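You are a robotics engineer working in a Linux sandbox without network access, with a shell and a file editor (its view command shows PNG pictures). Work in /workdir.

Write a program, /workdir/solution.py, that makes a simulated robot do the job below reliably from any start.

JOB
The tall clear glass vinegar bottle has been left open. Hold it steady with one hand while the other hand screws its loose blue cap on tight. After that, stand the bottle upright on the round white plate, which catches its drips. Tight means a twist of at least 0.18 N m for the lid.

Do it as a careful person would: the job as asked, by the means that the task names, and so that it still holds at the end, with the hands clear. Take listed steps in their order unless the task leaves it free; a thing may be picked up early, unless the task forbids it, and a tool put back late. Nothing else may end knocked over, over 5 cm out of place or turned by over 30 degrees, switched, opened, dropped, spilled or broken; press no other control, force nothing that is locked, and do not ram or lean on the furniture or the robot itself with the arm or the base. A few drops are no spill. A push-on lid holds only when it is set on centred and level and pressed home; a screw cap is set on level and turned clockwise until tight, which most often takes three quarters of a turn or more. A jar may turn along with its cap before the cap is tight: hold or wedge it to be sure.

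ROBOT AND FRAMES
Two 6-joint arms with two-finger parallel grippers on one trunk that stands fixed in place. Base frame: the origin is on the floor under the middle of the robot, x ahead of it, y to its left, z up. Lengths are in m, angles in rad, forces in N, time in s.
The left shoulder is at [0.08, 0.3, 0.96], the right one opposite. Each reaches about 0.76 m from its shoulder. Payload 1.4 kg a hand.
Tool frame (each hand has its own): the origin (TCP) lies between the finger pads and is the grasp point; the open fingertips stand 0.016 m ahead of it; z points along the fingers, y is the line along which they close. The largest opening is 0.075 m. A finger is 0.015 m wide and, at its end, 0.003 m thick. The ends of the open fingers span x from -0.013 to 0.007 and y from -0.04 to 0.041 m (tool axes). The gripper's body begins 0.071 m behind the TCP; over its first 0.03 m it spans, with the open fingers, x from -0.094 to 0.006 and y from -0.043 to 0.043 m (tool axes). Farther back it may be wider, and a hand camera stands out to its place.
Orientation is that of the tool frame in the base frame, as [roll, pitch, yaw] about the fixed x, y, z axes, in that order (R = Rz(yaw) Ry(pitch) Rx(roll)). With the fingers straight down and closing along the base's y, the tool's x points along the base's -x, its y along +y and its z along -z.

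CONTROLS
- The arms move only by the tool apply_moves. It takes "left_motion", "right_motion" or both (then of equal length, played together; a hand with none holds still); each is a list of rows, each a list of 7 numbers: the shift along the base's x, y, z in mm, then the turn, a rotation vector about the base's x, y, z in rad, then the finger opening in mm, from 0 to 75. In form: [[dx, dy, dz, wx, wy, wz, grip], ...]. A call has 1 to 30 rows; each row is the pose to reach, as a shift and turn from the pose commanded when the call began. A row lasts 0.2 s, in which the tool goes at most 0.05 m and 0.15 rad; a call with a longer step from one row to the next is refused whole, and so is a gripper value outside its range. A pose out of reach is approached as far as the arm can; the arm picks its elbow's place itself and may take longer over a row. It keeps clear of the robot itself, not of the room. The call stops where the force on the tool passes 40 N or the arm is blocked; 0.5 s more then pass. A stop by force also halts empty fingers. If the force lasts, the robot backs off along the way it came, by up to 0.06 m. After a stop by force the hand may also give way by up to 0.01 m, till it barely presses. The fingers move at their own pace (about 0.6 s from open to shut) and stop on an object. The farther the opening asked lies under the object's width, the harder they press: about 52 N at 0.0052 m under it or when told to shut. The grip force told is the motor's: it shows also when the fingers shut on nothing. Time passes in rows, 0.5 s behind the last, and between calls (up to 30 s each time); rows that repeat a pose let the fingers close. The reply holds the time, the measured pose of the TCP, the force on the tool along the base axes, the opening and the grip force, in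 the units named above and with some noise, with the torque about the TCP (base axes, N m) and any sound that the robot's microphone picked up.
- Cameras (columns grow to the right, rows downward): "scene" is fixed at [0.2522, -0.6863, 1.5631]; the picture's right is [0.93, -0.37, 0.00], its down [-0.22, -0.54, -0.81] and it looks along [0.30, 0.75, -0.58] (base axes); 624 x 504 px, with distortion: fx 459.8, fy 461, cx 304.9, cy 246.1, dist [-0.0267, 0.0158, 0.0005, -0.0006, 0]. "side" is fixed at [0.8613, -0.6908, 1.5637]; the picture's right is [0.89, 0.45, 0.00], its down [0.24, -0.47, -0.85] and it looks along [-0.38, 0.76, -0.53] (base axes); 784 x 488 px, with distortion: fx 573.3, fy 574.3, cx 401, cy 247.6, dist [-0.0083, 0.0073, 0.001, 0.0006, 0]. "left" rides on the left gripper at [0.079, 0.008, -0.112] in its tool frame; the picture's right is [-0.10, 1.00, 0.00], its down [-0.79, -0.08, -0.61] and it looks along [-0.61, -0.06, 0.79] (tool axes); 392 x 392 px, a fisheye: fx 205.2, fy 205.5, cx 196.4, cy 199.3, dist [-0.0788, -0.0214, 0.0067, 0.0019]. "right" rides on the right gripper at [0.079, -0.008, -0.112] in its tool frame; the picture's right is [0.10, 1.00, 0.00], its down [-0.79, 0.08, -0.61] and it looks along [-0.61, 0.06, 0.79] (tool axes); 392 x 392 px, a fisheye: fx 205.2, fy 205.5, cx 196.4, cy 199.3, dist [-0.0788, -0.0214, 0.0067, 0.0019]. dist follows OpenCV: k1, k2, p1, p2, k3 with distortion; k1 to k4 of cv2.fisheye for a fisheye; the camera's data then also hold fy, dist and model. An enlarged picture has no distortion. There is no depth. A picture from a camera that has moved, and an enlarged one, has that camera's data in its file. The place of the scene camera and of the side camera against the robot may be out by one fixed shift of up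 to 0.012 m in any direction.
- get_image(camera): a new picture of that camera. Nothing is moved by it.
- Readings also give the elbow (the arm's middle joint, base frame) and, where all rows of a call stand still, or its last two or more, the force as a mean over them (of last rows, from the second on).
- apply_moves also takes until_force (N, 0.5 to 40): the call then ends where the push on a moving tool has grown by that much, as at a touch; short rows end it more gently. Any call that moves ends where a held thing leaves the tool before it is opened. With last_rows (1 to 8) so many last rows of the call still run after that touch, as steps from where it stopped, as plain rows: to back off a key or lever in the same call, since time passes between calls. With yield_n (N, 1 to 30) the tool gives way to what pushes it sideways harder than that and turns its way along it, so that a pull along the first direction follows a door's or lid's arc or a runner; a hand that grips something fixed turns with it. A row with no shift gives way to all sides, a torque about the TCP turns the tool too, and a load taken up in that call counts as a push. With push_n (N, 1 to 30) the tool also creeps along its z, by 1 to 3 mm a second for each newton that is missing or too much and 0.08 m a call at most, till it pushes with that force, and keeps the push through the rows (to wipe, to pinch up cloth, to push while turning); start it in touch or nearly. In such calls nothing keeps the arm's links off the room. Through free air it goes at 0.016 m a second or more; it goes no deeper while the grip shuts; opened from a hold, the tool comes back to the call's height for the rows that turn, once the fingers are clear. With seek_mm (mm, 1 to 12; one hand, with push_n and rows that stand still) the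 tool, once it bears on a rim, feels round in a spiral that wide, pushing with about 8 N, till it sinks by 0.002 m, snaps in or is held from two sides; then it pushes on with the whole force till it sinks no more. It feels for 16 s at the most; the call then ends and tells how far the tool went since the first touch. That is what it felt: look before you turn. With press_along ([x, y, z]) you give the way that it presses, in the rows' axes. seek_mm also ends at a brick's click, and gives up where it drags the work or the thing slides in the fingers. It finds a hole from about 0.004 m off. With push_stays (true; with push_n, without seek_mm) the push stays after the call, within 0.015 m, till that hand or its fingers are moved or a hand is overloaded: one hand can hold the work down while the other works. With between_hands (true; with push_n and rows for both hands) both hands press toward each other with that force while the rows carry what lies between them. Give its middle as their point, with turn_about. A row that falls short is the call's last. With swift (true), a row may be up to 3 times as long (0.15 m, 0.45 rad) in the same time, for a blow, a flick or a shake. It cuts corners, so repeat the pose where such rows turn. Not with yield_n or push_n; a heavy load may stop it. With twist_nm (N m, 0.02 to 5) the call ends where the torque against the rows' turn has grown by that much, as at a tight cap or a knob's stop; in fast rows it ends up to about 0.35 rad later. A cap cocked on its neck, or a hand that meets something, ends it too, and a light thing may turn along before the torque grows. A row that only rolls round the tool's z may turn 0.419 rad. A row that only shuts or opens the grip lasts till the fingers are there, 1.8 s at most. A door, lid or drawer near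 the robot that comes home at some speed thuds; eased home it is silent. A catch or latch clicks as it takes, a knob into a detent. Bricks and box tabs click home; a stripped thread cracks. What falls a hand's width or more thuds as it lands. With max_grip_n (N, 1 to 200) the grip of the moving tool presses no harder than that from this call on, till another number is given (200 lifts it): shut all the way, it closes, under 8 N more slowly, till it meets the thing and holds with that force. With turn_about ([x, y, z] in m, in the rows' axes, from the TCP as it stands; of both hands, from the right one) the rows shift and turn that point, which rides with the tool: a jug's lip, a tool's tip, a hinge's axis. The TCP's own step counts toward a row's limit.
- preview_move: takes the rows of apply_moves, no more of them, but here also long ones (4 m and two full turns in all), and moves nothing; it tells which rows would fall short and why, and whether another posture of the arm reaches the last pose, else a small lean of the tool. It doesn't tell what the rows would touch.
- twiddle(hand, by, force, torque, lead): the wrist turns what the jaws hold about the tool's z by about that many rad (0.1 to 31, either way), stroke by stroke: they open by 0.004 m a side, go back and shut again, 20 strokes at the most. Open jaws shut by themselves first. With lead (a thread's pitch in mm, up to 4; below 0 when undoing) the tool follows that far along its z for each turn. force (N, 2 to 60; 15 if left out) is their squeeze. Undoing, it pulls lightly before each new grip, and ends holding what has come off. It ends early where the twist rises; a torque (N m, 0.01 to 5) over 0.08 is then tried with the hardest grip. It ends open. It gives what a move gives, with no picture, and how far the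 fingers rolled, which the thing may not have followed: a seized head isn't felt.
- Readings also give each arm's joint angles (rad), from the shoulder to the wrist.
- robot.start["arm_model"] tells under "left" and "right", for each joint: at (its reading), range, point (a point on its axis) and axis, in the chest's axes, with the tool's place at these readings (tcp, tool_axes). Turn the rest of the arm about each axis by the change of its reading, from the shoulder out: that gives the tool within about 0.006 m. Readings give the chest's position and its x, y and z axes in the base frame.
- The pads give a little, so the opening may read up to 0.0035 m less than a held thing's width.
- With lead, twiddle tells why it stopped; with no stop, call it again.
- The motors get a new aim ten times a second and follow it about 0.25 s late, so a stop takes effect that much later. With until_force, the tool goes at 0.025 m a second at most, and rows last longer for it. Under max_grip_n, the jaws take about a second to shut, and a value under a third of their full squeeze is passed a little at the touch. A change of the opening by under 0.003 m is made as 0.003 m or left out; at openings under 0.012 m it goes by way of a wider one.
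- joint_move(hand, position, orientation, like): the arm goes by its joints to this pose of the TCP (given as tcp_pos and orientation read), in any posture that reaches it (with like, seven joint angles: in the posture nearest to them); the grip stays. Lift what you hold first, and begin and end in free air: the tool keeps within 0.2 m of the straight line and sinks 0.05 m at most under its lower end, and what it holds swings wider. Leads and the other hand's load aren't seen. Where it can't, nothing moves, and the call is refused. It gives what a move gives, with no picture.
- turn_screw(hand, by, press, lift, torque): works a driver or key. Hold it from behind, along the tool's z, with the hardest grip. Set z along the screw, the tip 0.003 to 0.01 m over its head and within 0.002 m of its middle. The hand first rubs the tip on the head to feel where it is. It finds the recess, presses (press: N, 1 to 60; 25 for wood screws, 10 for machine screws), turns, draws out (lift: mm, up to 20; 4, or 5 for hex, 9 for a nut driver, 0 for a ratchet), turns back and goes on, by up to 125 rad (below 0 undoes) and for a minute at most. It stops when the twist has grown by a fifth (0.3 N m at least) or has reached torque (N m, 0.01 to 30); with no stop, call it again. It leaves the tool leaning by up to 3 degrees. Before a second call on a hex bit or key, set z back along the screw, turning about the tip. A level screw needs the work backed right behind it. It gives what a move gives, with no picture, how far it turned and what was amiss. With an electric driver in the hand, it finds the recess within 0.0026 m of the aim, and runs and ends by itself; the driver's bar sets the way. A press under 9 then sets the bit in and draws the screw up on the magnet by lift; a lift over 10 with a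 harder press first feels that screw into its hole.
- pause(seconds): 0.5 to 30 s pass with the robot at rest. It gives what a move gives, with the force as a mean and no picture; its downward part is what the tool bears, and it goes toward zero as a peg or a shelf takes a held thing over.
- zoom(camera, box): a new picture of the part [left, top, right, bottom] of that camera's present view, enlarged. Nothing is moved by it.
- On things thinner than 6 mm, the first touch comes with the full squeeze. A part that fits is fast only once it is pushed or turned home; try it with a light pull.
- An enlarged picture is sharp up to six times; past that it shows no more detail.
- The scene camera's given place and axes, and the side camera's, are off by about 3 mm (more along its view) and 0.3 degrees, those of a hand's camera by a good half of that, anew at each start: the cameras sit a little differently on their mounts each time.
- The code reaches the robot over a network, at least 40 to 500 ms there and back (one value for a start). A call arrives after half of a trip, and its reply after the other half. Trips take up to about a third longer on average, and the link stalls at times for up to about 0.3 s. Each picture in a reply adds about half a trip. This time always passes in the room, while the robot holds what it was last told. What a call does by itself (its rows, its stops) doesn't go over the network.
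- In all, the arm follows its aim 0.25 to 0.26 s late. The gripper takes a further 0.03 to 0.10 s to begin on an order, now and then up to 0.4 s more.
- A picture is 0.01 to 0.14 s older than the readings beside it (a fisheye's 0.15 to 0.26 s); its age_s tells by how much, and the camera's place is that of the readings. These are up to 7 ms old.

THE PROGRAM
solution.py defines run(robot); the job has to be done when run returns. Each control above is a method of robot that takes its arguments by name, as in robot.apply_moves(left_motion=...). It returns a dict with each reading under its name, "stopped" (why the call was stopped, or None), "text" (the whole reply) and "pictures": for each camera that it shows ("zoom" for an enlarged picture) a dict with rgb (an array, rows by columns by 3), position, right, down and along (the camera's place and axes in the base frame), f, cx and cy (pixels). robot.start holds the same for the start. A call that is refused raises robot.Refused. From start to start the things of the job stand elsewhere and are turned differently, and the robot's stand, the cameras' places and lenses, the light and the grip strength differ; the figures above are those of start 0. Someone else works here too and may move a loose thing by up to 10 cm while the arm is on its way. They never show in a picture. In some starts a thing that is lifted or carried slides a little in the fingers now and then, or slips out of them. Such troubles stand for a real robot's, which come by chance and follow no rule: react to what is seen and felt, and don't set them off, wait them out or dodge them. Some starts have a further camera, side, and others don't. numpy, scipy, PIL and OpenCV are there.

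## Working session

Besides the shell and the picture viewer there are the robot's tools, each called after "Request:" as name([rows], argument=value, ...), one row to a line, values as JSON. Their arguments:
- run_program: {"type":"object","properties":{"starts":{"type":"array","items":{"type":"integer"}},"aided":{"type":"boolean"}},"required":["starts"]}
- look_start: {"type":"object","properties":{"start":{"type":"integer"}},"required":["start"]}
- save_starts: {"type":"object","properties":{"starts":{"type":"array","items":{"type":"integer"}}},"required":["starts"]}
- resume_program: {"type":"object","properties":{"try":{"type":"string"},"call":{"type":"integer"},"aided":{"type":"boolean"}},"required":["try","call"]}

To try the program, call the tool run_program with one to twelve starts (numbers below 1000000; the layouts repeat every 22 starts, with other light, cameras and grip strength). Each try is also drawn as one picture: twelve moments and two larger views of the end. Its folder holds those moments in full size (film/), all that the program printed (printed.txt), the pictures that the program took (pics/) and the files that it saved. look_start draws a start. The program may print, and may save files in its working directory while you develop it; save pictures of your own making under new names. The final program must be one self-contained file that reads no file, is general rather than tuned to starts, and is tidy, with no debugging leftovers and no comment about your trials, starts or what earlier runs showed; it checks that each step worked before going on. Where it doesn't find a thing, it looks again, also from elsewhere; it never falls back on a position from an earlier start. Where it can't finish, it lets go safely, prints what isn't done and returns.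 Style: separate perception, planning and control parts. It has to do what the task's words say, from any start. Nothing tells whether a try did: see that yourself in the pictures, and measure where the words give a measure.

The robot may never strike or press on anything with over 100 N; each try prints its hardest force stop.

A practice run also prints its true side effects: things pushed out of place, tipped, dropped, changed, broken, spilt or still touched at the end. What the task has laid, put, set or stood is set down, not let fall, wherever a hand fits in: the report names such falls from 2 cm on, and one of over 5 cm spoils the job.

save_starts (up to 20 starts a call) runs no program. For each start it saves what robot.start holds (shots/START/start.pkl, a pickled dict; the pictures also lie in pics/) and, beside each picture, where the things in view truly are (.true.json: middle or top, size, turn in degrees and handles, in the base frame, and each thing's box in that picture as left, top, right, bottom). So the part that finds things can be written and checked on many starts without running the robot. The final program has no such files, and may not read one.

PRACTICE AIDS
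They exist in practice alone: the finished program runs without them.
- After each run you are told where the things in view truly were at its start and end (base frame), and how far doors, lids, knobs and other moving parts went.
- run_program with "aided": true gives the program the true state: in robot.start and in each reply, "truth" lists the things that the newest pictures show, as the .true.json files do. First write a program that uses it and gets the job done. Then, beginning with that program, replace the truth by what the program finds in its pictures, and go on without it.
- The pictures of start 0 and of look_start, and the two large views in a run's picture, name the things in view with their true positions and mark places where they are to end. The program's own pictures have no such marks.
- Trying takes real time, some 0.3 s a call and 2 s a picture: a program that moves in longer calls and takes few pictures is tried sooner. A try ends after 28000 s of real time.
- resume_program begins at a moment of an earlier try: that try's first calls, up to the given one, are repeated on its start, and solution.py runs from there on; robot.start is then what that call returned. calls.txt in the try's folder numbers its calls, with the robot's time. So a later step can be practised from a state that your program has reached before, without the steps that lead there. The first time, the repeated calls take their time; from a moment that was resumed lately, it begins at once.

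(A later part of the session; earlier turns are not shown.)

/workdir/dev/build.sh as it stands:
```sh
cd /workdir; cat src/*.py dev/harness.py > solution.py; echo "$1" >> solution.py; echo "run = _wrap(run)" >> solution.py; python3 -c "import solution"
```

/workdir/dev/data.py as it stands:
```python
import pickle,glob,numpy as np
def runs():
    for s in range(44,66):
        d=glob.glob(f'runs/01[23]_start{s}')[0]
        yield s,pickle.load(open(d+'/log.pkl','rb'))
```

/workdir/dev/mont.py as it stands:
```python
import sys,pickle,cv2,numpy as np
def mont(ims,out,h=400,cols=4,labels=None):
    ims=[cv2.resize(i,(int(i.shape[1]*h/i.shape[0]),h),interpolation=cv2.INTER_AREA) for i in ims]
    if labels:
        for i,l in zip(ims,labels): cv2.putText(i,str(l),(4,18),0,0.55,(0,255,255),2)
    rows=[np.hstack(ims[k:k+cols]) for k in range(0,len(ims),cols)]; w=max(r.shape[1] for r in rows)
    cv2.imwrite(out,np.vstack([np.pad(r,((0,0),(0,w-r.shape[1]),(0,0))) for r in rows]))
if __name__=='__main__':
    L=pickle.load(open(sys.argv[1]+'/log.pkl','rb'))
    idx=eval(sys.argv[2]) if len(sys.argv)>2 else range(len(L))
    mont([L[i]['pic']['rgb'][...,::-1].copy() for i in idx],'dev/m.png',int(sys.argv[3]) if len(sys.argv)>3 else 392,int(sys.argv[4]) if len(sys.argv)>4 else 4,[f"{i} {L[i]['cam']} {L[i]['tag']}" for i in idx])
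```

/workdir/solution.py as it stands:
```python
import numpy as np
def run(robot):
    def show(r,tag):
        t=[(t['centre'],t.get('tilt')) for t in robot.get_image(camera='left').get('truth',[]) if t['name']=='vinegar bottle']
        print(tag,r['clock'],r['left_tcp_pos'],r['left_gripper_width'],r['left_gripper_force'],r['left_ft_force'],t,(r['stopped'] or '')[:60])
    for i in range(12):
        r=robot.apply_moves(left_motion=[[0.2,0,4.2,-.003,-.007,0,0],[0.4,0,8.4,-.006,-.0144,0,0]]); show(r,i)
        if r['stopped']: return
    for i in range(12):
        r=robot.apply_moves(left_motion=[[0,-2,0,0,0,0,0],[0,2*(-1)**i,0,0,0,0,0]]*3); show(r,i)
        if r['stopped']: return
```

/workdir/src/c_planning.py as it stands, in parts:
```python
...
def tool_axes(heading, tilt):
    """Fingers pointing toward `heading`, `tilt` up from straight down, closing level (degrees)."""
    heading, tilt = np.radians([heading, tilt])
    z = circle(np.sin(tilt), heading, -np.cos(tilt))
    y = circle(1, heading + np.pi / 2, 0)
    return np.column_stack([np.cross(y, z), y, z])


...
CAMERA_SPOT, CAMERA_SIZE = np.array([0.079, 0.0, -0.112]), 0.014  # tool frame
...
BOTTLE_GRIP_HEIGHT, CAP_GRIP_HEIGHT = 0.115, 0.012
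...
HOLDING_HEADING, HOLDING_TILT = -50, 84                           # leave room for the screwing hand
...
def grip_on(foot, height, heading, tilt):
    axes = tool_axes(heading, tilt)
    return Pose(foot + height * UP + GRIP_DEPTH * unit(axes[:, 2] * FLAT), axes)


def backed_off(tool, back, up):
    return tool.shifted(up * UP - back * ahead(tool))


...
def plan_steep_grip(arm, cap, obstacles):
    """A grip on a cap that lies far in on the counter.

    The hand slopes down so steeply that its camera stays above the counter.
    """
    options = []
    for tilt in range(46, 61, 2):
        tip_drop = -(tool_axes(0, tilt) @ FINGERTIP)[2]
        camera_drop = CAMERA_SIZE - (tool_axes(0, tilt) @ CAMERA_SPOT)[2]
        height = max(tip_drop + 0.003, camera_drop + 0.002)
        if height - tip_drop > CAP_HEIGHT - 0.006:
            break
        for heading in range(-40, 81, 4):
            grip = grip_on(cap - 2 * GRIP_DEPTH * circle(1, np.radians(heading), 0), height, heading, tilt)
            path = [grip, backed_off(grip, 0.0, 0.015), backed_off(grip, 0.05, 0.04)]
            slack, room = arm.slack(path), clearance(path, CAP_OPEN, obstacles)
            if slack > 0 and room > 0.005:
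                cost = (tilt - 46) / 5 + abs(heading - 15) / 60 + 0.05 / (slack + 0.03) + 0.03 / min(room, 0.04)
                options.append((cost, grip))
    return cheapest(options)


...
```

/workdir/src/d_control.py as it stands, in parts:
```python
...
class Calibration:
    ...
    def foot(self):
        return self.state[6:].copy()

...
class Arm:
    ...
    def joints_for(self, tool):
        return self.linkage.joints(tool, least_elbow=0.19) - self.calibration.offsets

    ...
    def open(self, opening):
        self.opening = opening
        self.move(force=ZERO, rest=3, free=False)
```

Request:
resume_program(try="023_start88", call=164, aided=true)

```text
start 88: the program ran to its end; ended at 293 s after 48 calls; force stops 0; side effects: vinegar is still touched; picture: runs/024_start88/film.png
truly, at the start (base frame, m): vinegar bottle middle [0.607, -0.009, 1.026], turned -33.0 degrees; side plate middle [0.63, 0.262, 0.92], turned 33.0 degrees; lid middle [0.64, -0.18, 0.919], turned -90.0 degrees
truly, at the end (base frame, m): vinegar bottle middle [0.601, -0.002, 1.028], turned -32.0 degrees; side plate middle [0.63, 0.262, 0.92], turned 33.0 degrees; lid middle [0.604, 0.001, 1.138], turned 66.0 degrees; dish brush middle [0.825, 0.02, 0.93], turned -86.0 degrees; sink plug middle [0.84, -0.2, 0.924], turned -90.0 degrees; right hot plate heat dial middle [0.958, -0.01, 0.953], turned to 210.0 degrees (shut 210.0, open 0.0); dish cloth middle [0.887, 0.255, 0.916], its own corners [[0.832, 0.154, 0.913], [0.836, 0.154, 0.919], [0.838, 0.354, 0.919], [0.834, 0.354, 0.913]], 52% lying open; left hot plate heat dial middle [0.958, 0.22, 0.953], turned to 210.0 degrees (shut 210.0, open 0.0); sponge middle [0.97, -0.215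, 0.926]
truly, parts that move: right hot plate heat dial turns from 210 (shut) to 0 (open) degrees: 210 at the start, 210 to 210 on the way, 210 at the end; left hot plate heat dial turns from 210 (shut) to 0 (open) degrees: 210 at the start, 210 to 210 on the way, 210 at the end
0 239.4 [0.6067, -0.0096, 1.033] 0.0634 52.0 [-2.0, 2.6, 0.4] [([0.609, -0.008, 1.027], 0)] 
1 241.2 [0.6067, -0.0094, 1.0338] 0.0634 51.9 [4.9, -0.7, 0.7] [([0.609, -0.008, 1.027], 0)] 
2 243.0 [0.6067, -0.0096, 1.0338] 0.0634 52.3 [-3.6, 1.8, -1.6] [([0.609, -0.008, 1.027], 0)] 
3 244.8 [0.6068, -0.0096, 1.0346] 0.0634 52.2 [0.6, 0.3, -2.6] [([0.609, -0.008, 1.027], 0)] 
4 246.7 [0.607, -0.0095, 1.0352] 0.0634 52.4 [0.9, 0.0, -2.9] [([0.609, -0.008, 1.027], 1)] 
5 248.5 [0.6071, -0.0092, 1.0357] 0.0634 52.0 [1.8, 0.3, -4.1] [([0.609, -0.008, 1.027], 1)] 
6 250.3 [0.6066, -0.0094, 1.036] 0.0634 52.1 [0.2, 0.2, -5.6] [([0.608, -0.008, 1.027], 1)] 
7 252.1 [0.6067, -0.0088, 1.0363] 0.0634 52.1 [-0.4, -0.2, -5.6] [([0.608, -0.008, 1.027], 2)] 
8 254.0 [0.6059, -0.0086, 1.0373] 0.0634 51.9 [-1.9, -0.3, -6.5] [([0.607, -0.008, 1.028], 3)] 
9 255.8 [0.6056, -0.0088, 1.0378] 0.0634 52.4 [0.3, 0.6, -7.3] [([0.607, -0.007, 1.028], 3)] 
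10 257.6 [0.6059, -0.0088, 1.04] 0.0634 52.0 [-1.4, 0.4, -6.5] [([0.607, -0.008, 1.03], 4)] 
11 260.1 [0.6089, -0.0104, 1.0612] 0.0622 52.5 [1.5, -0.2, -5.5] [([0.603, -0.002, 1.027], 2)] 
0 262.8 [0.6095, -0.0087, 1.0615] 0.0622 51.7 [5.5, -3.2, -4.8] [([0.602, -0.002, 1.027], 2)] 
1 265.4 [0.609, -0.0096, 1.061] 0.0622 51.6 [3.9, -1.9, -5.1] [([0.602, -0.002, 1.027], 2)] 
2 268.1 [0.6096, -0.0083, 1.0609] 0.0622 51.6 [-4.2, 1.4, -5.8] [([0.602, -0.002, 1.027], 2)] 
3 270.7 [0.6082, -0.0107, 1.0611] 0.0622 51.4 [1.9, -1.8, -4.6] [([0.602, -0.002, 1.027], 2)] 
4 273.3 [0.6091, -0.0081, 1.0614] 0.0622 51.8 [4.6, -3.0, -4.5] [([0.602, -0.002, 1.027], 2)] 
5 275.9 [0.6083, -0.0097, 1.061] 0.0622 51.6 [1.0, -0.2, -6.6] [([0.602, -0.002, 1.027], 2)] 
6 278.8 [0.6083, -0.0091, 1.0618] 0.0622 52.2 [9.7, -3.0, -2.4] [([0.601, -0.002, 1.027], 2)] 
7 281.5 [0.6076, -0.0103, 1.0613] 0.0622 51.5 [1.6, -1.0, -5.6] [([0.601, -0.002, 1.027], 2)] 
8 284.1 [0.6081, -0.009, 1.0611] 0.0622 51.9 [1.0, -0.4, -4.6] [([0.601, -0.002, 1.027], 2)] 
9 286.7 [0.6077, -0.0099, 1.0611] 0.0622 51.0 [-1.1, 0.7, -5.1] [([0.601, -0.002, 1.027], 2)] 
10 289.3 [0.6078, -0.0091, 1.0614] 0.0622 51.8 [3.7, -2.4, -4.1] [([0.601, -0.002, 1.027], 2)] 
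11 291.9 [0.6074, -0.0103, 1.0611] 0.0622 51.5 [-1.6, 0.4, -6.4] [([0.601, -0.002, 1.028], 2)]
```

```bash
cd /workdir && grep -n "BOTTLE_GRIP_HEIGHT\|HOLDING_TILT" src/*.py | cut -c1-170; cat > dev/spots.py <<'E'
from load import *
class L: readings={'chest position':[0,0,0.9601],'left_tcp_pos':[.4,.3,.88],'left_orientation':[3.14,0,3.14],'right_tcp_pos':[.4,-.3,.88],'right_orientation':[3.14,0,3.14]}
left,right=Arm(L,'left'),Arm(L,'right')
for t in (66,69,72,75,78,81,84,87,90,93):
    h=CAMERA_SIZE-(tool_axes(0,t)@CAMERA_SPOT)[2]+.02
    print(t,round(h,3),[np.round(left.joints_for(grip_on(np.array(b),h+r,hd,t))[[2,3]],2).tolist() for b,hd,r in(([.625,-.09,.91],-50,.035),([.685,-.05,.91],-40,.015),([.734,0,.91],-26,.015),([.713,-.062,.91],-30,.015),([.69,.25,.91],-20,.035),([.51,-.03,.91],-50,0),([.57,.28,.91],-30,0))])
E
cd dev; python3 spots.py
```

```text
src/c_planning.py:93:BOTTLE_GRIP_HEIGHT, CAP_GRIP_HEIGHT = 0.115, 0.012
src/c_planning.py:97:HOLDING_HEADING, HOLDING_TILT = -50, 84                           # leave room for the screwing hand
src/c_planning.py:156:    for tilt in range(HOLDING_TILT, 94, 3):
src/c_planning.py:158:            grip = grip_on(bottle, BOTTLE_GRIP_HEIGHT, heading, tilt)
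src/c_planning.py:162:                awkward = (tilt - HOLDING_TILT) / 6 + abs(heading - HOLDING_HEADING) / (20 if stays else 100)
src/c_planning.py:208:    return arm.slack([grip_on(bottle, BOTTLE_GRIP_HEIGHT + rise, heading, HOLDING_TILT) for rise in (0, 0.035)])
src/c_planning.py:224:            grip = grip_on(spot, BOTTLE_GRIP_HEIGHT, HOLDING_HEADING, HOLDING_TILT)
src/c_planning.py:245:        grip = grip_on(place, BOTTLE_GRIP_HEIGHT, turned_to, tilt)
src/e_job.py:104:    PIVOT_HEIGHT = BOTTLE_GRIP_HEIGHT
src/e_job.py:122:        say("bottle in hand", mm(self.pose.local(sighting.pose.at(BOTTLE_GRIP_HEIGHT))), dg(sighting.pose.axis[:2]), round(sighting.support, 2), "foot", 
src/e_job.py:151:            grip = grip_on(bottle.foot(self.PIVOT_HEIGHT), BOTTLE_GRIP_HEIGHT, self.heading, tilt)
src/e_job.py:224:            self.clasp(self.set_down(0.0), HOLDING_TILT, (0.0,))
66 0.061 [[0.32, 0.65], [0.19, 0.65], [0.19, 0.63], [0.19, 0.62], [0.95, 0.37], [1.51, 0.07], [1.65, 0.11]]
69 0.068 [[0.47, 0.51], [0.19, 0.59], [0.19, 0.57], [0.19, 0.57], [1.01, 0.28], [1.55, -0.01], [1.69, 0.03]]
72 0.075 [[0.58, 0.4], [0.24, 0.51], [0.19, 0.51], [0.19, 0.51], [1.07, 0.19], [1.59, -0.09], [1.73, -0.05]]
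75 0.081 [[0.67, 0.29], [0.4, 0.37], [0.19, 0.46], [0.19, 0.45], [1.12, 0.11], [1.63, -0.17], [1.76, -0.14]]
78 0.088 [[0.74, 0.19], [0.51, 0.25], [0.19, 0.4], [0.19, 0.39], [1.17, 0.02], [1.66, -0.25], [1.79, -0.23]]
81 0.095 [[0.8, 0.1], [0.6, 0.15], [0.29, 0.29], [0.19, 0.33], [1.21, -0.07], [1.7, -0.33], [1.83, -0.32]]
84 0.101 [[0.86, 0.01], [0.66, 0.05], [0.41, 0.16], [0.19, 0.27], [1.25, -0.15], [1.73, -0.41], [1.85, -0.42]]
87 0.107 [[0.9, -0.08], [0.72, -0.04], [0.49, 0.06], [0.33, 0.14], [1.28, -0.24], [1.75, -0.5], [1.88, -0.52]]
90 0.113 [[0.94, -0.17], [0.76, -0.13], [0.55, -0.04], [0.42, 0.03], [1.31, -0.32], [1.78, -0.58], [1.9, -0.62]]
93 0.119 [[0.97, -0.26], [0.8, -0.22], [0.6, -0.13], [0.48, -0.07], [1.34, -0.41], [1.79, -0.67], [1.92, -0.72]]
```

```bash
cd /workdir && python3 - <<'E'
p='src/c_planning.py'; s=open(p).read()
s=s.replace("BOTTLE_GRIP_HEIGHT, CAP_GRIP_HEIGHT = 0.115, 0.012","CAP_GRIP_HEIGHT = 0.012")
s=s.replace("HOLDING_HEADING, HOLDING_TILT = -50, 84 ","HOLDING_HEADING, HOLDING_TILT = -50, 75 ")
s=s.replace('''def backed_off(tool, back, up):''','''def camera_drop(tilt):
    """How far below the TCP a hand's camera reaches."""
    return CAMERA_SIZE - (tool_axes(0, tilt) @ CAMERA_SPOT)[2]


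def bottle_grip(bottle, heading, tilt):
    """As low on the bottle as the camera allows, so that the bottle may slide a good way and still be held."""
    return grip_on(bottle, camera_drop(tilt) + 0.018, heading, tilt)


def backed_off(tool, back, up):''')
s=s.replace('''        camera_drop = CAMERA_SIZE - (tool_axes(0, tilt) @ CAMERA_SPOT)[2]
        height = max(tip_drop + 0.003, camera_drop + 0.002)''','''        height = max(tip_drop + 0.003, camera_drop(tilt) + 0.002)''')
s=s.replace("grip_on(bottle, BOTTLE_GRIP_HEIGHT, heading, tilt)","bottle_grip(bottle, heading, tilt)")
s=s.replace("grip_on(bottle, BOTTLE_GRIP_HEIGHT + rise, heading, HOLDING_TILT)","bottle_grip(bottle + rise * UP, heading, HOLDING_TILT)")
s=s.replace("grip_on(spot, BOTTLE_GRIP_HEIGHT, HOLDING_HEADING, HOLDING_TILT)","bottle_grip(spot, HOLDING_HEADING, HOLDING_TILT)")
s=s.replace("grip_on(place, BOTTLE_GRIP_HEIGHT, turned_to, tilt)","bottle_grip(place, turned_to, tilt)")
open(p,'w').write(s)
p='src/e_job.py'; s=open(p).read()
s=s.replace("PIVOT_HEIGHT = BOTTLE_GRIP_HEIGHT","PIVOT_HEIGHT = 0.09")
s=s.replace("grip_on(bottle.foot(self.PIVOT_HEIGHT), BOTTLE_GRIP_HEIGHT, self.heading, tilt)","bottle_grip(bottle.foot(self.PIVOT_HEIGHT), self.heading, tilt)")
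s=s.replace("BOTTLE_GRIP_HEIGHT","self.PIVOT_HEIGHT")
open(p,'w').write(s)
E
sh dev/build.sh
```

```text
(no output)
```

Request:
run_program(starts=[88,77,87,72], aided=true)

```text
start 88: the program ran to its end; ended at 323 s after 283 calls; force stops 0; side effects: vinegar is still touched; picture: runs/025_start88/film.png
truly, at the start (base frame, m): vinegar bottle middle [0.607, -0.009, 1.026], turned -33.0 degrees; side plate middle [0.63, 0.262, 0.92], turned 33.0 degrees; lid middle [0.64, -0.18, 0.919], turned -90.0 degrees
truly, at the end (base frame, m): vinegar bottle middle [0.606, -0.009, 1.027], turned -33.0 degrees; side plate middle [0.63, 0.262, 0.92], turned 33.0 degrees; lid middle [0.609, -0.01, 1.138], turned 64.0 degrees; dish brush middle [0.825, 0.02, 0.93], turned -86.0 degrees; sink plug middle [0.84, -0.2, 0.924], turned -90.0 degrees; right hot plate heat dial middle [0.958, -0.01, 0.953], turned to 210.0 degrees (shut 210.0, open 0.0); dish cloth middle [0.887, 0.255, 0.916], its own corners [[0.832, 0.154, 0.913], [0.836, 0.154, 0.919], [0.838, 0.354, 0.919], [0.834, 0.354, 0.913]], 52% lying open; sponge middle [0.97, -0.215, 0.926]; left hot plate heat dial middle [0.958, 0.22, 0.953], turned to 210.0 degrees (shut 210.0, open 0.0)
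truly, parts that move: right hot plate heat dial turns from 210 (shut) to 0 (open) degrees: 210 at the start, 210 to 210 on the way, 210 at the end; left hot plate heat dial turns from 210 (shut) to 0 (open) degrees: 210 at the start, 210 to 210 on the way, 210 at the end
Setback: the bottle is not between the fingers.
Setback: the bottle is not between the fingers.
Setback: the bottle is not between the fingers.
Setback: the bottle is not between the fingers.
Setback: the bottle is not between the fingers.
Setback: the bottle is not between the fingers.
Setback: the bottle is not between the fingers.
Setback: the bottle is not between the fingers.
The left hand could not be freed: the bottle is not between the fingers.
Not done: the bottle is not known to stand on the plate.

start 77: the program ran to its end; ended at 280 s after 219 calls; force stops 0; side effects: vinegar is still touched; picture: runs/025_start77/film.png
truly, at the start (base frame, m): vinegar bottle middle [0.655, -0.024, 1.026], turned -34.0 degrees; side plate middle [0.618, 0.216, 0.92], turned 166.0 degrees; lid middle [0.64, -0.18, 0.919], turned -90.0 degrees
truly, at the end (base frame, m): vinegar bottle middle [0.604, -0.03, 1.027], turned -39.0 degrees; side plate middle [0.618, 0.216, 0.92], turned 166.0 degrees; lid middle [0.605, -0.029, 1.138], turned 65.0 degrees; dish brush middle [0.825, 0.02, 0.93], turned -86.0 degrees; sink plug middle [0.84, -0.2, 0.924], turned -90.0 degrees; right hot plate heat dial middle [0.958, -0.01, 0.953], turned to 210.0 degrees (shut 210.0, open 0.0); sponge middle [0.97, -0.215, 0.926]; dish cloth middle [0.887, 0.255, 0.916], its own corners [[0.832, 0.154, 0.913], [0.836, 0.154, 0.919], [0.838, 0.354, 0.919], [0.834, 0.354, 0.913]],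 52% lying open; left hot plate heat dial middle [0.958, 0.22, 0.953], turned to 210.0 degrees (shut 210.0, open 0.0)
truly, parts that move: right hot plate heat dial turns from 210 (shut) to 0 (open) degrees: 210 at the start, 210 to 210 on the way, 210 at the end; left hot plate heat dial turns from 210 (shut) to 0 (open) degrees: 210 at the start, 210 to 210 on the way, 210 at the end
Setback: the bottle is not between the fingers.
Setback: the bottle is not between the fingers.
Setback: the bottle is not between the fingers.
Setback: the bottle is not between the fingers.
Setback: the bottle is not between the fingers.
Setback: the bottle is not between the fingers.
Setback: the bottle is not between the fingers.
Setback: the bottle is not between the fingers.
The left hand could not be freed: the bottle is not between the fingers.
Not done: the bottle is not known to stand on the plate.

start 87: the program ran to its end; ended at 328 s after 271 calls; force stops 0; side effects: none; picture: runs/025_start87/film.png
truly, at the start (base frame, m): vinegar bottle middle [0.628, -0.092, 1.026], turned -161.0 degrees; side plate middle [0.688, 0.252, 0.92], turned -104.0 degrees; lid middle [0.69, -0.18, 0.919], turned -90.0 degrees
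truly, at the end (base frame, m): vinegar bottle middle [0.6, -0.068, 1.026], turned -139.0 degrees; side plate middle [0.688, 0.252, 0.92], turned -104.0 degrees; lid middle [0.6, -0.068, 1.138], turned 44.0 degrees
truly, parts that move: right hot plate heat dial turns from 210 (shut) to 0 (open) degrees: 210 at the start, 210 to 210 on the way, 210 at the end; left hot plate heat dial turns from 210 (shut) to 0 (open) degrees: 210 at the start, 210 to 210 on the way, 210 at the end
Setback: something is in the bottle's way.
Setback: something is in the bottle's way.
Setback: something is in the bottle's way.
Setback: something is in the bottle's way.
Setback: something is in the bottle's way.
Setback: something is in the bottle's way.
Setback: something is in the bottle's way.
Setback: something is in the bottle's way.
Not done: the bottle is not known to stand on the plate.

start 72: the program ran to its end; ended at 218 s after 194 calls; force stops 0; side effects: none; picture: runs/025_start72/film.png
truly, at the start (base frame, m): vinegar bottle middle [0.65, -0.084, 1.026], turned 48.0 degrees; side plate middle [0.689, 0.128, 0.92], turned -177.0 degrees; lid middle [0.69, -0.18, 0.919], turned -90.0 degrees
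truly, at the end (base frame, m): vinegar bottle middle [0.692, 0.126, 1.033], turned 41.0 degrees; side plate middle [0.689, 0.128, 0.92], turned -177.0 degrees; lid middle [0.692, 0.126, 1.144], turned 58.0 degrees
truly, parts that move: right hot plate heat dial turns from 210 (shut) to 0 (open) degrees: 210 at the start, 210 to 210 on the way, 210 at the end; left hot plate heat dial turns from 210 (shut) to 0 (open) degrees: 210 at the start, 210 to 210 on the way, 210 at the end
Done: the cap is tight and the bottle stands on the plate.
```

```bash
cd /workdir && for s in 88 77 87; do echo == $s; cut -c1-170 runs/025_start$s/log.txt | grep "^\[" | grep "clasp\|STOPPED\|carry\|bottle in hand\|down\|SANK\|work spot" | sed -n '3,24p'; done; grep " left " runs/025_start88/moves.txt | tail -4 | cut -c1-200;  grep " left " runs/025_start77/moves.txt | tail -2 | cut -c1-200
```

```text
== 88
[58 71s] bottle in hand [-8.7 -0.4 -5.5] [-1.1  1.1] 0.81 foot [ 0.6006 -0.0107  0.9127] true [ 0.607 -0.01   0.91 ] 0
[58 71s] clasp -50.0 75.0 0.0632 51.7 tilt 74.91509227225019 1.5526737377368676 bias [-0.6  1.   0. ]
[159 219s] bottle in hand [-8.7 -0.6 -5.7] [-1.2  1.6] 0.82 foot [ 0.6007 -0.0108  0.9121] true [ 0.607 -0.01   0.91 ] 0
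[160 232s] carry [ 3.8 -2.9 36. ] 4.0 lead [ 1.2 -1.3  3.8] [ 3.4 -0.9  8.5] 2.7
[161 232s] bottle in hand [ 0.5 -0.1 -6.2] [ 1.2 -0.5] 0.31 foot [ 0.6038 -0.0115  0.9742] true [ 0.606 -0.009  0.909] 1
[178 236s] bottle in hand [  9.1  -0.  -10.7] [-1.8  3.7] 0.29 foot [ 0.6004 -0.0065  0.9668] true [ 0.606 -0.009  0.91 ] 1
[195 248s] bottle in hand [ -0.8   0.2 -11.8] [-2.3  3.6] 0.26 foot [ 0.6008 -0.0072  0.9767] true [ 0.606 -0.009  0.91 ] 1
[212 261s] bottle in hand [ 0.5  0.1 -6.5] [ 1.1 -0.4] 0.27 foot [ 0.6041 -0.0112  0.9744] true [ 0.606 -0.009  0.91 ] 1
[229 273s] bottle in hand [ -4.  -14.5  27.4] [-2.5  4.4] 0.35 foot [ 0.6149 -0.0468  0.9721] true [ 0.606 -0.009  0.91 ] 1
[246 286s] bottle in hand [-1.6 -3.  -3.9] [-3.1  4.3] 0.28 foot [ 0.6036 -0.0155  0.976 ] true [ 0.606 -0.009  0.91 ] 1
[263 298s] bottle in hand [ 1.   0.5 -6. ] [ 1.6 -1. ] 0.29 foot [ 0.6046 -0.0116  0.9739] true [ 0.606 -0.009  0.91 ] 1
[280 310s] bottle in hand [  9.4   0.4 -10.8] [-1.8  3.8] 0.29 foot [ 0.6009 -0.0067  0.9667] true [ 0.606 -0.009  0.91 ] 1
[283 322s] bottle in hand [  9.3   0.3 -10.8] [-1.9  3.8] 0.28 foot [ 0.601  -0.0069  0.9667] true [ 0.606 -0.009  0.91 ] 1
== 77
[56 62s] bottle in hand [-9.1 -1.3 -6.1] [-1.5  0.9] 0.83 foot [ 0.6493 -0.0312  0.9144] true [ 0.654 -0.025  0.91 ] 0
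[56 62s] clasp -42.0 75.0 0.0643 49.9 tilt 74.68261374846038 1.6654547267260256 bias [-1.1 -1.5  0. ]
[56 62s] work spot [ 0.6019 -0.035   0.9144] [ 0.6493 -0.0312  0.9144]
[57 62s] bottle in hand [-9.  -1.3 -6.1] [-1.4  0.8] 0.86 foot [ 0.6493 -0.0312  0.9143] true [ 0.654 -0.025  0.91 ] 0
[58 66s] carry [-0.2  0.5 -6.2] 4.0 lead [ 5.6 -6.1 51.7] [ 8.5 -4.4 55.1] 9.8
[59 66s] bottle in hand [-9.2 -1.7 -6.1] [-1.1  0.4] 0.86 foot [ 0.6488 -0.031   0.9233] true [ 0.654 -0.025  0.916] 1
[60 69s] carry [ 0.2 -1.1 -2.3] 4.3 lead [ 5.4 -4.8 52.2] [ 8.2 -3.2 55.6] 9.7
[61 69s] bottle in hand [-9.1 -1.1 -6.3] [-1.6  0.6] 0.83 foot [ 0.6498 -0.0318  0.927 ] true [ 0.654 -0.026  0.92 ] 0
[62 72s] carry [ 1.  -0.  -0.4] 4.5 lead [ 5.4 -6.1 47.7] [ 8.7 -4.8 50.9] 9.8
[63 72s] bottle in hand [-9.4 -1.  -6.6] [-2.   0.9] 0.86 foot [ 0.6028 -0.0348  0.9294] true [ 0.607 -0.029  0.922] 0
[66 76s] bottle in hand [-9.1 -1.1 -6.5] [-1.3  0.9] 0.89 foot [ 0.6021 -0.0361  0.9142] true [ 0.607 -0.03   0.91 ] 0
[66 76s] down [-0.7 -1.3 -0.2]
[68 79s] bottle in hand [-8.4 -1.3 -6.6] [-1.3  1. ] 0.88 foot [ 0.6019 -0.0361  0.9141] true [ 0.607 -0.03   0.91 ] 0
[71 82s] bottle in hand [-12.1  -0.8  -7.2] [-1.4  1. ] 0.89 foot [ 0.6018 -0.0365  0.915 ] true [ 0.607 -0.03   0.91 ] 0
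[73 85s] bottle in hand [-12.   -1.5  -7.3] [-1.3  0.9] 0.89 foot [ 0.6014 -0.0365  0.9147] true [ 0.607 -0.031  0.91 ] 0
[73 85s] clasp -50 75 0.0642 50.3 tilt 75.20590367144882 1.5080527457321011 bias [-1.1 -1.5  0. ]
[165 228s] bottle in hand [-12.   -1.6  -7.7] [-1.3  1. ] 0.88 foot [ 0.5992 -0.0354  0.9142] true [ 0.605 -0.029  0.91 ] 0
[166 233s] carry [ 3.2 -4.2 30.7] 4.5 lead [ 2.2 -0.3 17.9] [ 5.2  1.1 21.3] 5.7
[167 233s] bottle in hand [-15.3 -18.3  48.1] [-1.4  2.7] 0.39 foot [ 0.6251 -0.0926  0.9716] true [ 0.605 -0.03   0.91 ] 1
[174 237s] bottle in hand [ -6.8   7.6 -34.5] [-3.9  4.4] 0.17 foot [ 0.592  -0.0125  0.9801] true [ 0.604 -0.03   0.91 ] 1
[181 243s] bottle in hand [-12.3 -15.5  34. ] [-2.3  3.5] 0.33 foot [ 0.618  -0.0796  0.9717] true [ 0.604 -0.03   0.91 ] 1
[188 249s] bottle in hand [-11.9 -15.1  32.3] [-1.9  3.1] 0.34 foot [ 0.6173 -0.0779  0.9716] true [ 0.604 -0.03   0.91 ] 1
== 87
[61 55s] bottle in hand [-11.8  -2.6  30.8] [-0.2  0.5] 0.83 foot [ 0.6473 -0.1203  0.9105] true [ 0.628 -0.092  0.91 ] 0
[61 55s] clasp -50.0 75.0 0.0636 56.7 tilt 74.96056954281858 0.4992067253388228 bias [-8.6  1.9  0. ]
[61 55s] work spot [ 0.6264 -0.08    0.9105] [ 0.6473 -0.1203  0.9105]
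[62 55s] bottle in hand [-11.5  -2.8  30.7] [ 0.3 -0.4] 0.83 foot [ 0.6471 -0.1203  0.9102] true [ 0.628 -0.092  0.91 ] 0
[63 58s] carry [ 1.1 -0.1 -5.4] 4.0 lead [ 2.3 -5.2 50.3] [ -2.4 -10.5  58.2] 9.0
[64 58s] bottle in hand [-11.2  -3.   31.3] [-0.1 -0.3] 0.8 foot [ 0.6484 -0.1209  0.9197] true [ 0.628 -0.093  0.916] 0
[65 60s] carry [ 0.5 -1.8 -5.2] 4.3 lead [ 4.1 -2.1 54.1] [-0.6 -7.3 62. ] 9.3
[66 60s] bottle in hand [-11.3  -2.9  30.5] [-0.4 -0.3] 0.78 foot [ 0.6472 -0.1215  0.9206] true [ 0.627 -0.094  0.916] 1
[67 63s] carry [ 3.2  0.2 -0.4] 4.6 lead [ 4.3 -1.8 49.9] [-0.2 -7.1 57.5] 9.1
[68 63s] bottle in hand [-10.7  -3.7  29.3] [-1.   0.4] 0.79 foot [ 0.6281 -0.0793  0.9248] true [ 0.607 -0.054  0.919] 2
[71 67s] bottle in hand [-10.5  -4.2  29.7] [0.1 0.3] 0.81 foot [ 0.6284 -0.0797  0.9111] true [ 0.609 -0.053  0.91 ] 2
[71 67s] down [ 0.3 -0.4  0.6]
[73 69s] bottle in hand [-11.3  -5.3  32.2] [-0.1 -0. ] 0.81 foot [ 0.6297 -0.082   0.9111] true [ 0.61  -0.056  0.91 ] 0
[76 72s] bottle in hand [-33.   13.   37.9] [ 2.9 -0.1] 0.62 foot [ 0.6706 -0.1113  0.9224] true [ 0.621 -0.074  0.907] 10
[80 78s] bottle in hand [-33.2  -2.3  37.7] [ 2.1 -0.7] 0.7 foot [ 0.6673 -0.1141  0.9243] true [ 0.629 -0.07   0.907] 11
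[80 78s] clasp -50 75 0.0609 57.0 tilt 75.06209287587805 -1.872798742815334 bias [-8.6  1.9  0. ]
[192 232s] bottle in hand [-34.   -2.   37.8] [ 1.8 -0.5] 0.69 foot [ 0.6672 -0.1132  0.9236] true [ 0.629 -0.068  0.907] 11
[193 236s] carry [2.1 0.4 4. ] 4.6 lead [ 3.9 -3.9 45.8] [-0.8 -9.2 53.8] 8.8
[194 236s] bottle in hand [-33.7  -3.5  38.4] [ 0.9 -0.5] 0.64 foot [ 0.6686 -0.1142  0.9485] true [ 0.632 -0.066  0.928] 11
[195 243s] carry [1.  2.9 0.8] 4.4 lead [ 5.1 -1.4 30.5] [ 3.2 -7.4 38.2] 7.6
[196 243s] bottle in hand [-33.4  -8.   37.3] [ 1.6 -2. ] 0.59 foot [0.6829 0.2513 0.9458] true [0.644 0.292 0.93 ] 11
[199 243s] bottle in hand [-33.   -6.1  37.2] [ 2.2 -2. ] 0.61 foot [0.6839 0.2529 0.9454] true [0.644 0.292 0.93 ] 11
55 67.4 left 6 [ 25.019 -29.34   -8.102   0.003   0.021   0.003  75.   ] -> [0.6052, -0.0121, 0.9976] [0.417, 0.63, 0.0, 1.478, -0.272, 1.14, -0.131] [-2.7, 1.6, 1.3] 0.075 0.1
57 70.6 left 8 [-0.133  0.06  -0.177 -0.    -0.001 -0.     0.   ] -> [0.6055, -0.0125, 0.9974] [0.421, 0.632, 0.0, 1.471, -0.26, 1.15, -0.131] [-5.3, 3.1, 0.5] 0.0632 51.7
59 72.5 left 2 [ -3.984   2.265 -17.048   0.022   0.046   0.003   0.   ] -> [0.6053, -0.0124, 0.997] [0.421, 0.632, 0.0, 1.47, -0.257, 1.15, -0.131] [0.3, 0.1, 2.4] 0.0632 52.3
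160 231.7 left 11 [ 9.95  -4.45  97.297 -0.064 -0.158 -0.01   0.   ] -> [0.61, -0.0158, 1.0683] [0.419, 0.581, 0.0, 1.337, -0.159, 1.134, -0.131] [-1.0, 0.3, 0.9] 0.0571 51.2
74 86.7 left 2 [ -3.698   2.242 -17.744   0.024   0.046   0.002   0.   ] -> [0.6081, -0.0375, 0.9935] [0.468, 0.686, 0.0, 1.395, -0.237, 1.196, -0.157] [0.4, -0.2, 0.8] 0.0642 49.8
166 232.7 left 11 [ 9.944 -4.776 92.378 -0.072 -0.158 -0.006  0.   ] -> [0.6104, -0.0408, 1.0598] [0.468, 0.632, 0.0, 1.279, -0.143, 1.187, -0.169] [4.4, -1.4, 1.0] 0.0624 50.0
```

```bash
cd /workdir && cut -c1-200 runs/025_start87/log.txt | sed -n '/find left/,/^\[61 /p' | head -14; python3 dev/show.py 420 3 025_start87:55f,57f,59f,61f 025_start88:161f 025_start77:167f && echo ok
```

```text
[49 43s] find left bottle [ 0.6213 -0.0984  0.9303] lean [-1.2 -0.1] q 0.97 off [-12.5  -6.8  17.5] err [-6.7 -6.4 20.3]
[49 43s]    learn misfit [-15.   -7.   17.5] [-1.2 -0.1] offsets [ 0.1  0.3  0.2  0.6  1.8 -0.8] foot [ 0.6299 -0.0906  0.9157]
[52 45s] find left bottle [ 0.6246 -0.0887  0.9183] lean [ 0.3 -0.4] q 0.92 off [-5.3  1.8  2.6] err [-3.4  3.3  8.3]
[52 45s]    learn misfit [-4.8  1.1  2.6] [ 0.3 -0.4] offsets [ 0.2  0.5  0.2  0.3  1.9 -0.9] foot [ 0.628  -0.0898  0.9168]
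[55 47s] find left bottle [ 0.6241 -0.0882  0.9164] lean [ 0.4 -0.8] q 0.69 off [-3.9  1.6 -0.5] err [-3.9  3.8  6.4]
[55 47s]    learn misfit [-3.1  0.  -0.5] [ 0.4 -0.8] offsets [ 0.2  0.5  0.2  0.1  1.7 -1. ] foot [ 0.6267 -0.0898  0.9175]
[57 50s] bottle in hand [-18.6  -0.9  29. ] [-0.8  1.5] 1.0 foot [ 0.625  -0.0907  0.917 ] true [ 0.628 -0.092  0.91 ] 0
[59 52s] bottle in hand [-8.6 -0.6 -5.6] [-1.1  1.8] 0.78 foot [ 0.6254 -0.0916  0.9164] true [ 0.628 -0.092  0.91 ] 0
[61 55s] bottle in hand [-11.8  -2.6  30.8] [-0.2  0.5] 0.83 foot [ 0.6473 -0.1203  0.9105] true [ 0.628 -0.092  0.91 ] 0
ok
```

View /workdir/dev/m.png

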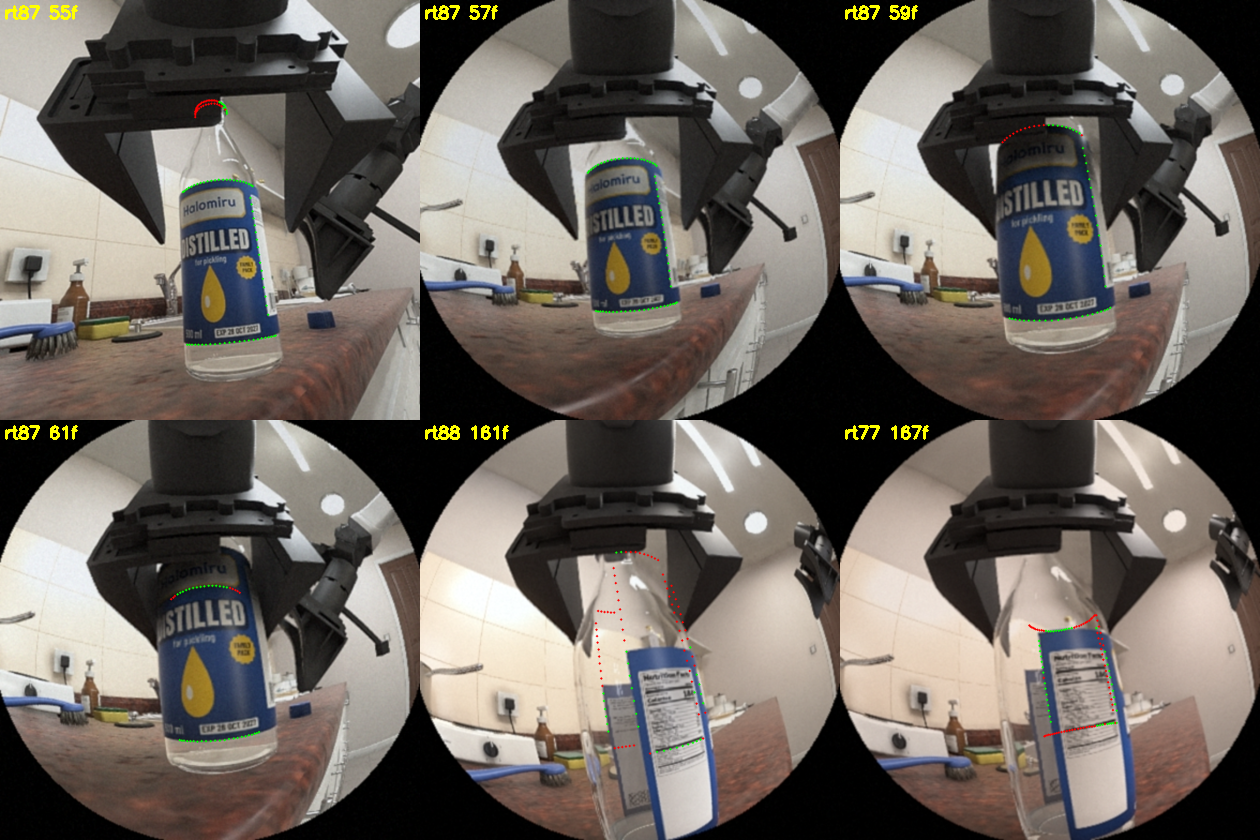

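```bash
cd /workdir && cut -c1-190 runs/023_start85/log.txt | grep -v "learn misfit" | grep "^\[" | sed -n '/ready/,/SETBACK/p' | tail -22; echo; cut -c1-190 runs/023_start89/log.txt | grep -v "learn misfit" | grep "^\[" | sed -n '/aligned/,$p'; grep -h "clasp" runs/02[03]_start*/log.txt | awk '{print $7}' | tr '\n' ' '
```

```text
[20 13s] ready 0.909653042340232 0.5800000000000003 {'bottle': array([ 0.705 , -0.0418,  0.9097]), 'cap': array([ 0.6944, -0.1315,  0.9097]), 'plate': array([0.6877, 0.2271, 0.9097])} [array
[21 13s] find scene cap [ 0.6956 -0.1285  0.9142] lean [0.5 0.1] q 0.72 off [1.3 3.1 4.6] err [5.6 1.5 4.2]
[23 13s] find right cap [ 0.6942 -0.1374  0.9221] lean [-2.5  2.9] q 1.00 off [ 1.8 -4.4 12.4] err [ 4.2 -7.4 12.1]
[26 18s] find right cap [ 0.6859 -0.1276  0.9155] lean [-2.2  0. ] q 0.94 off [-5.5  5.3  5.5] err [-4.1  2.4  5.5]
[32 20s] find right cap NONE
[37 20s] find right cap NONE
[37 20s] SETBACK ^^

[179 201s] aligned [-24.7   8.8   0. ] False
[180 201s] find scene plate [0.7054 0.1674 0.9044] lean [0.1 0.1] q 0.41 off [ 4.5  5.5 -7. ] err [16.4  0.4 -5.6]
[180 201s] plate [0.6772 0.1709 0.9147] [ -63.3 -252.6    0.8]
[181 201s] bottle in hand [ 6.1 -3.5 -4.5] [-0.4 -0.5] 0.85 foot [ 0.6141 -0.082   0.9152] true [ 0.632 -0.083  0.91 ] 0
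[182 206s] STOPPED stopped in row 11 (left hand): the arm was blocked; the commanded pose is now the measured one | 0.0648 57.7 0.0564 0.0 001, -0.0, 0.9601] / chest axes: [[1.0, 0.0, -0.000
[184 207s] bottle in hand [ 4.3 -4.1 -1.8] [ 4.3 -3.7] 0.8 foot [ 0.6144 -0.0821  0.9204] true [ 0.629 -0.081  0.908] 5
[184 207s] SANK [  0.3  -0.2 -28.8]
[185 213s] carry [ 7.3 -2.3 30.2] 4.0 lead [-5.4  3.  -3.1] [-10.   -3.1  22.6] 9.0
[186 213s] bottle in hand [ 7.5 -2.8 -7.8] [-4.5  2.8] 0.78 foot [0.6817 0.1741 0.9763] true [0.7   0.164 0.969] 6
[187 215s] carry [ 6.9 -2.4  2.4] 2.0 lead [-6.6 -0.   4.5] [-9.6 -6.2 30.6] 9.5
[188 215s] bottle in hand [ 5.8 -3.1 -6.4] [-0.   1.6] 0.81 foot [0.6848 0.1673 0.9531] true [0.703 0.162 0.945] 4
[189 215s] find scene cap [0.7121 0.163  1.1669] lean [-0.5  0.5] q 0.67 off [ 2.6  4.5 -1.7] err [10.1 -7.   2.9]
[189 215s] aligned [-26.1   6.    0. ] True
[190 215s] find scene plate [0.7014 0.1628 0.9103] lean [-0.3  0.2] q 0.87 off [-0.5  0.7 -1.1] err [12.4 -4.2  0.3]
[190 215s] plate [0.6748 0.168  0.9147] [10.  -0.7 38.4]
[193 219s] bottle in hand [ 5.4 -3.3 -5.7] [1.1 2. ] 0.73 foot [0.688 0.162 0.923] true [0.706 0.157 0.915] 5
[193 219s] down [ 3.2 -5.3  2.3]
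[195 221s] bottle in hand [31.1 -8.4 -6.2] [-0.1 -1. ] 0.84 foot [0.6867 0.1537 0.9197] true [0.704 0.148 0.916] 0
[198 227s] find scene plate [0.7013 0.1624 0.9106] lean [-0.2  0.3] q 0.89 off [ 0.4  0.4 -0.8] err [12.3 -4.6  0.6]
[199 227s] find scene bottle [0.7156 0.1428 0.9154] lean [0.1 0.6] q 0.82 off [ 14.7 -19.1  -2. ] err [11.6 -5.2 -0.6]
[199 227s] final bottle [ 13.6 -20.7   0. ]
58.2 58.3 50.5 50.4 49.9 50.0 51.5 55.3 55.8 53.9 50.1 50.2 50.2 51.4 51.0 55.1 57.7 58.2 58.8 59.8 59.4 55.9 55.8 59.5 60.1 57.8 56.7 51.3 57.0 51.7 51.8 52.1 52.1 52.0 52.3 57.8 57.6 60.1 59.1 
```

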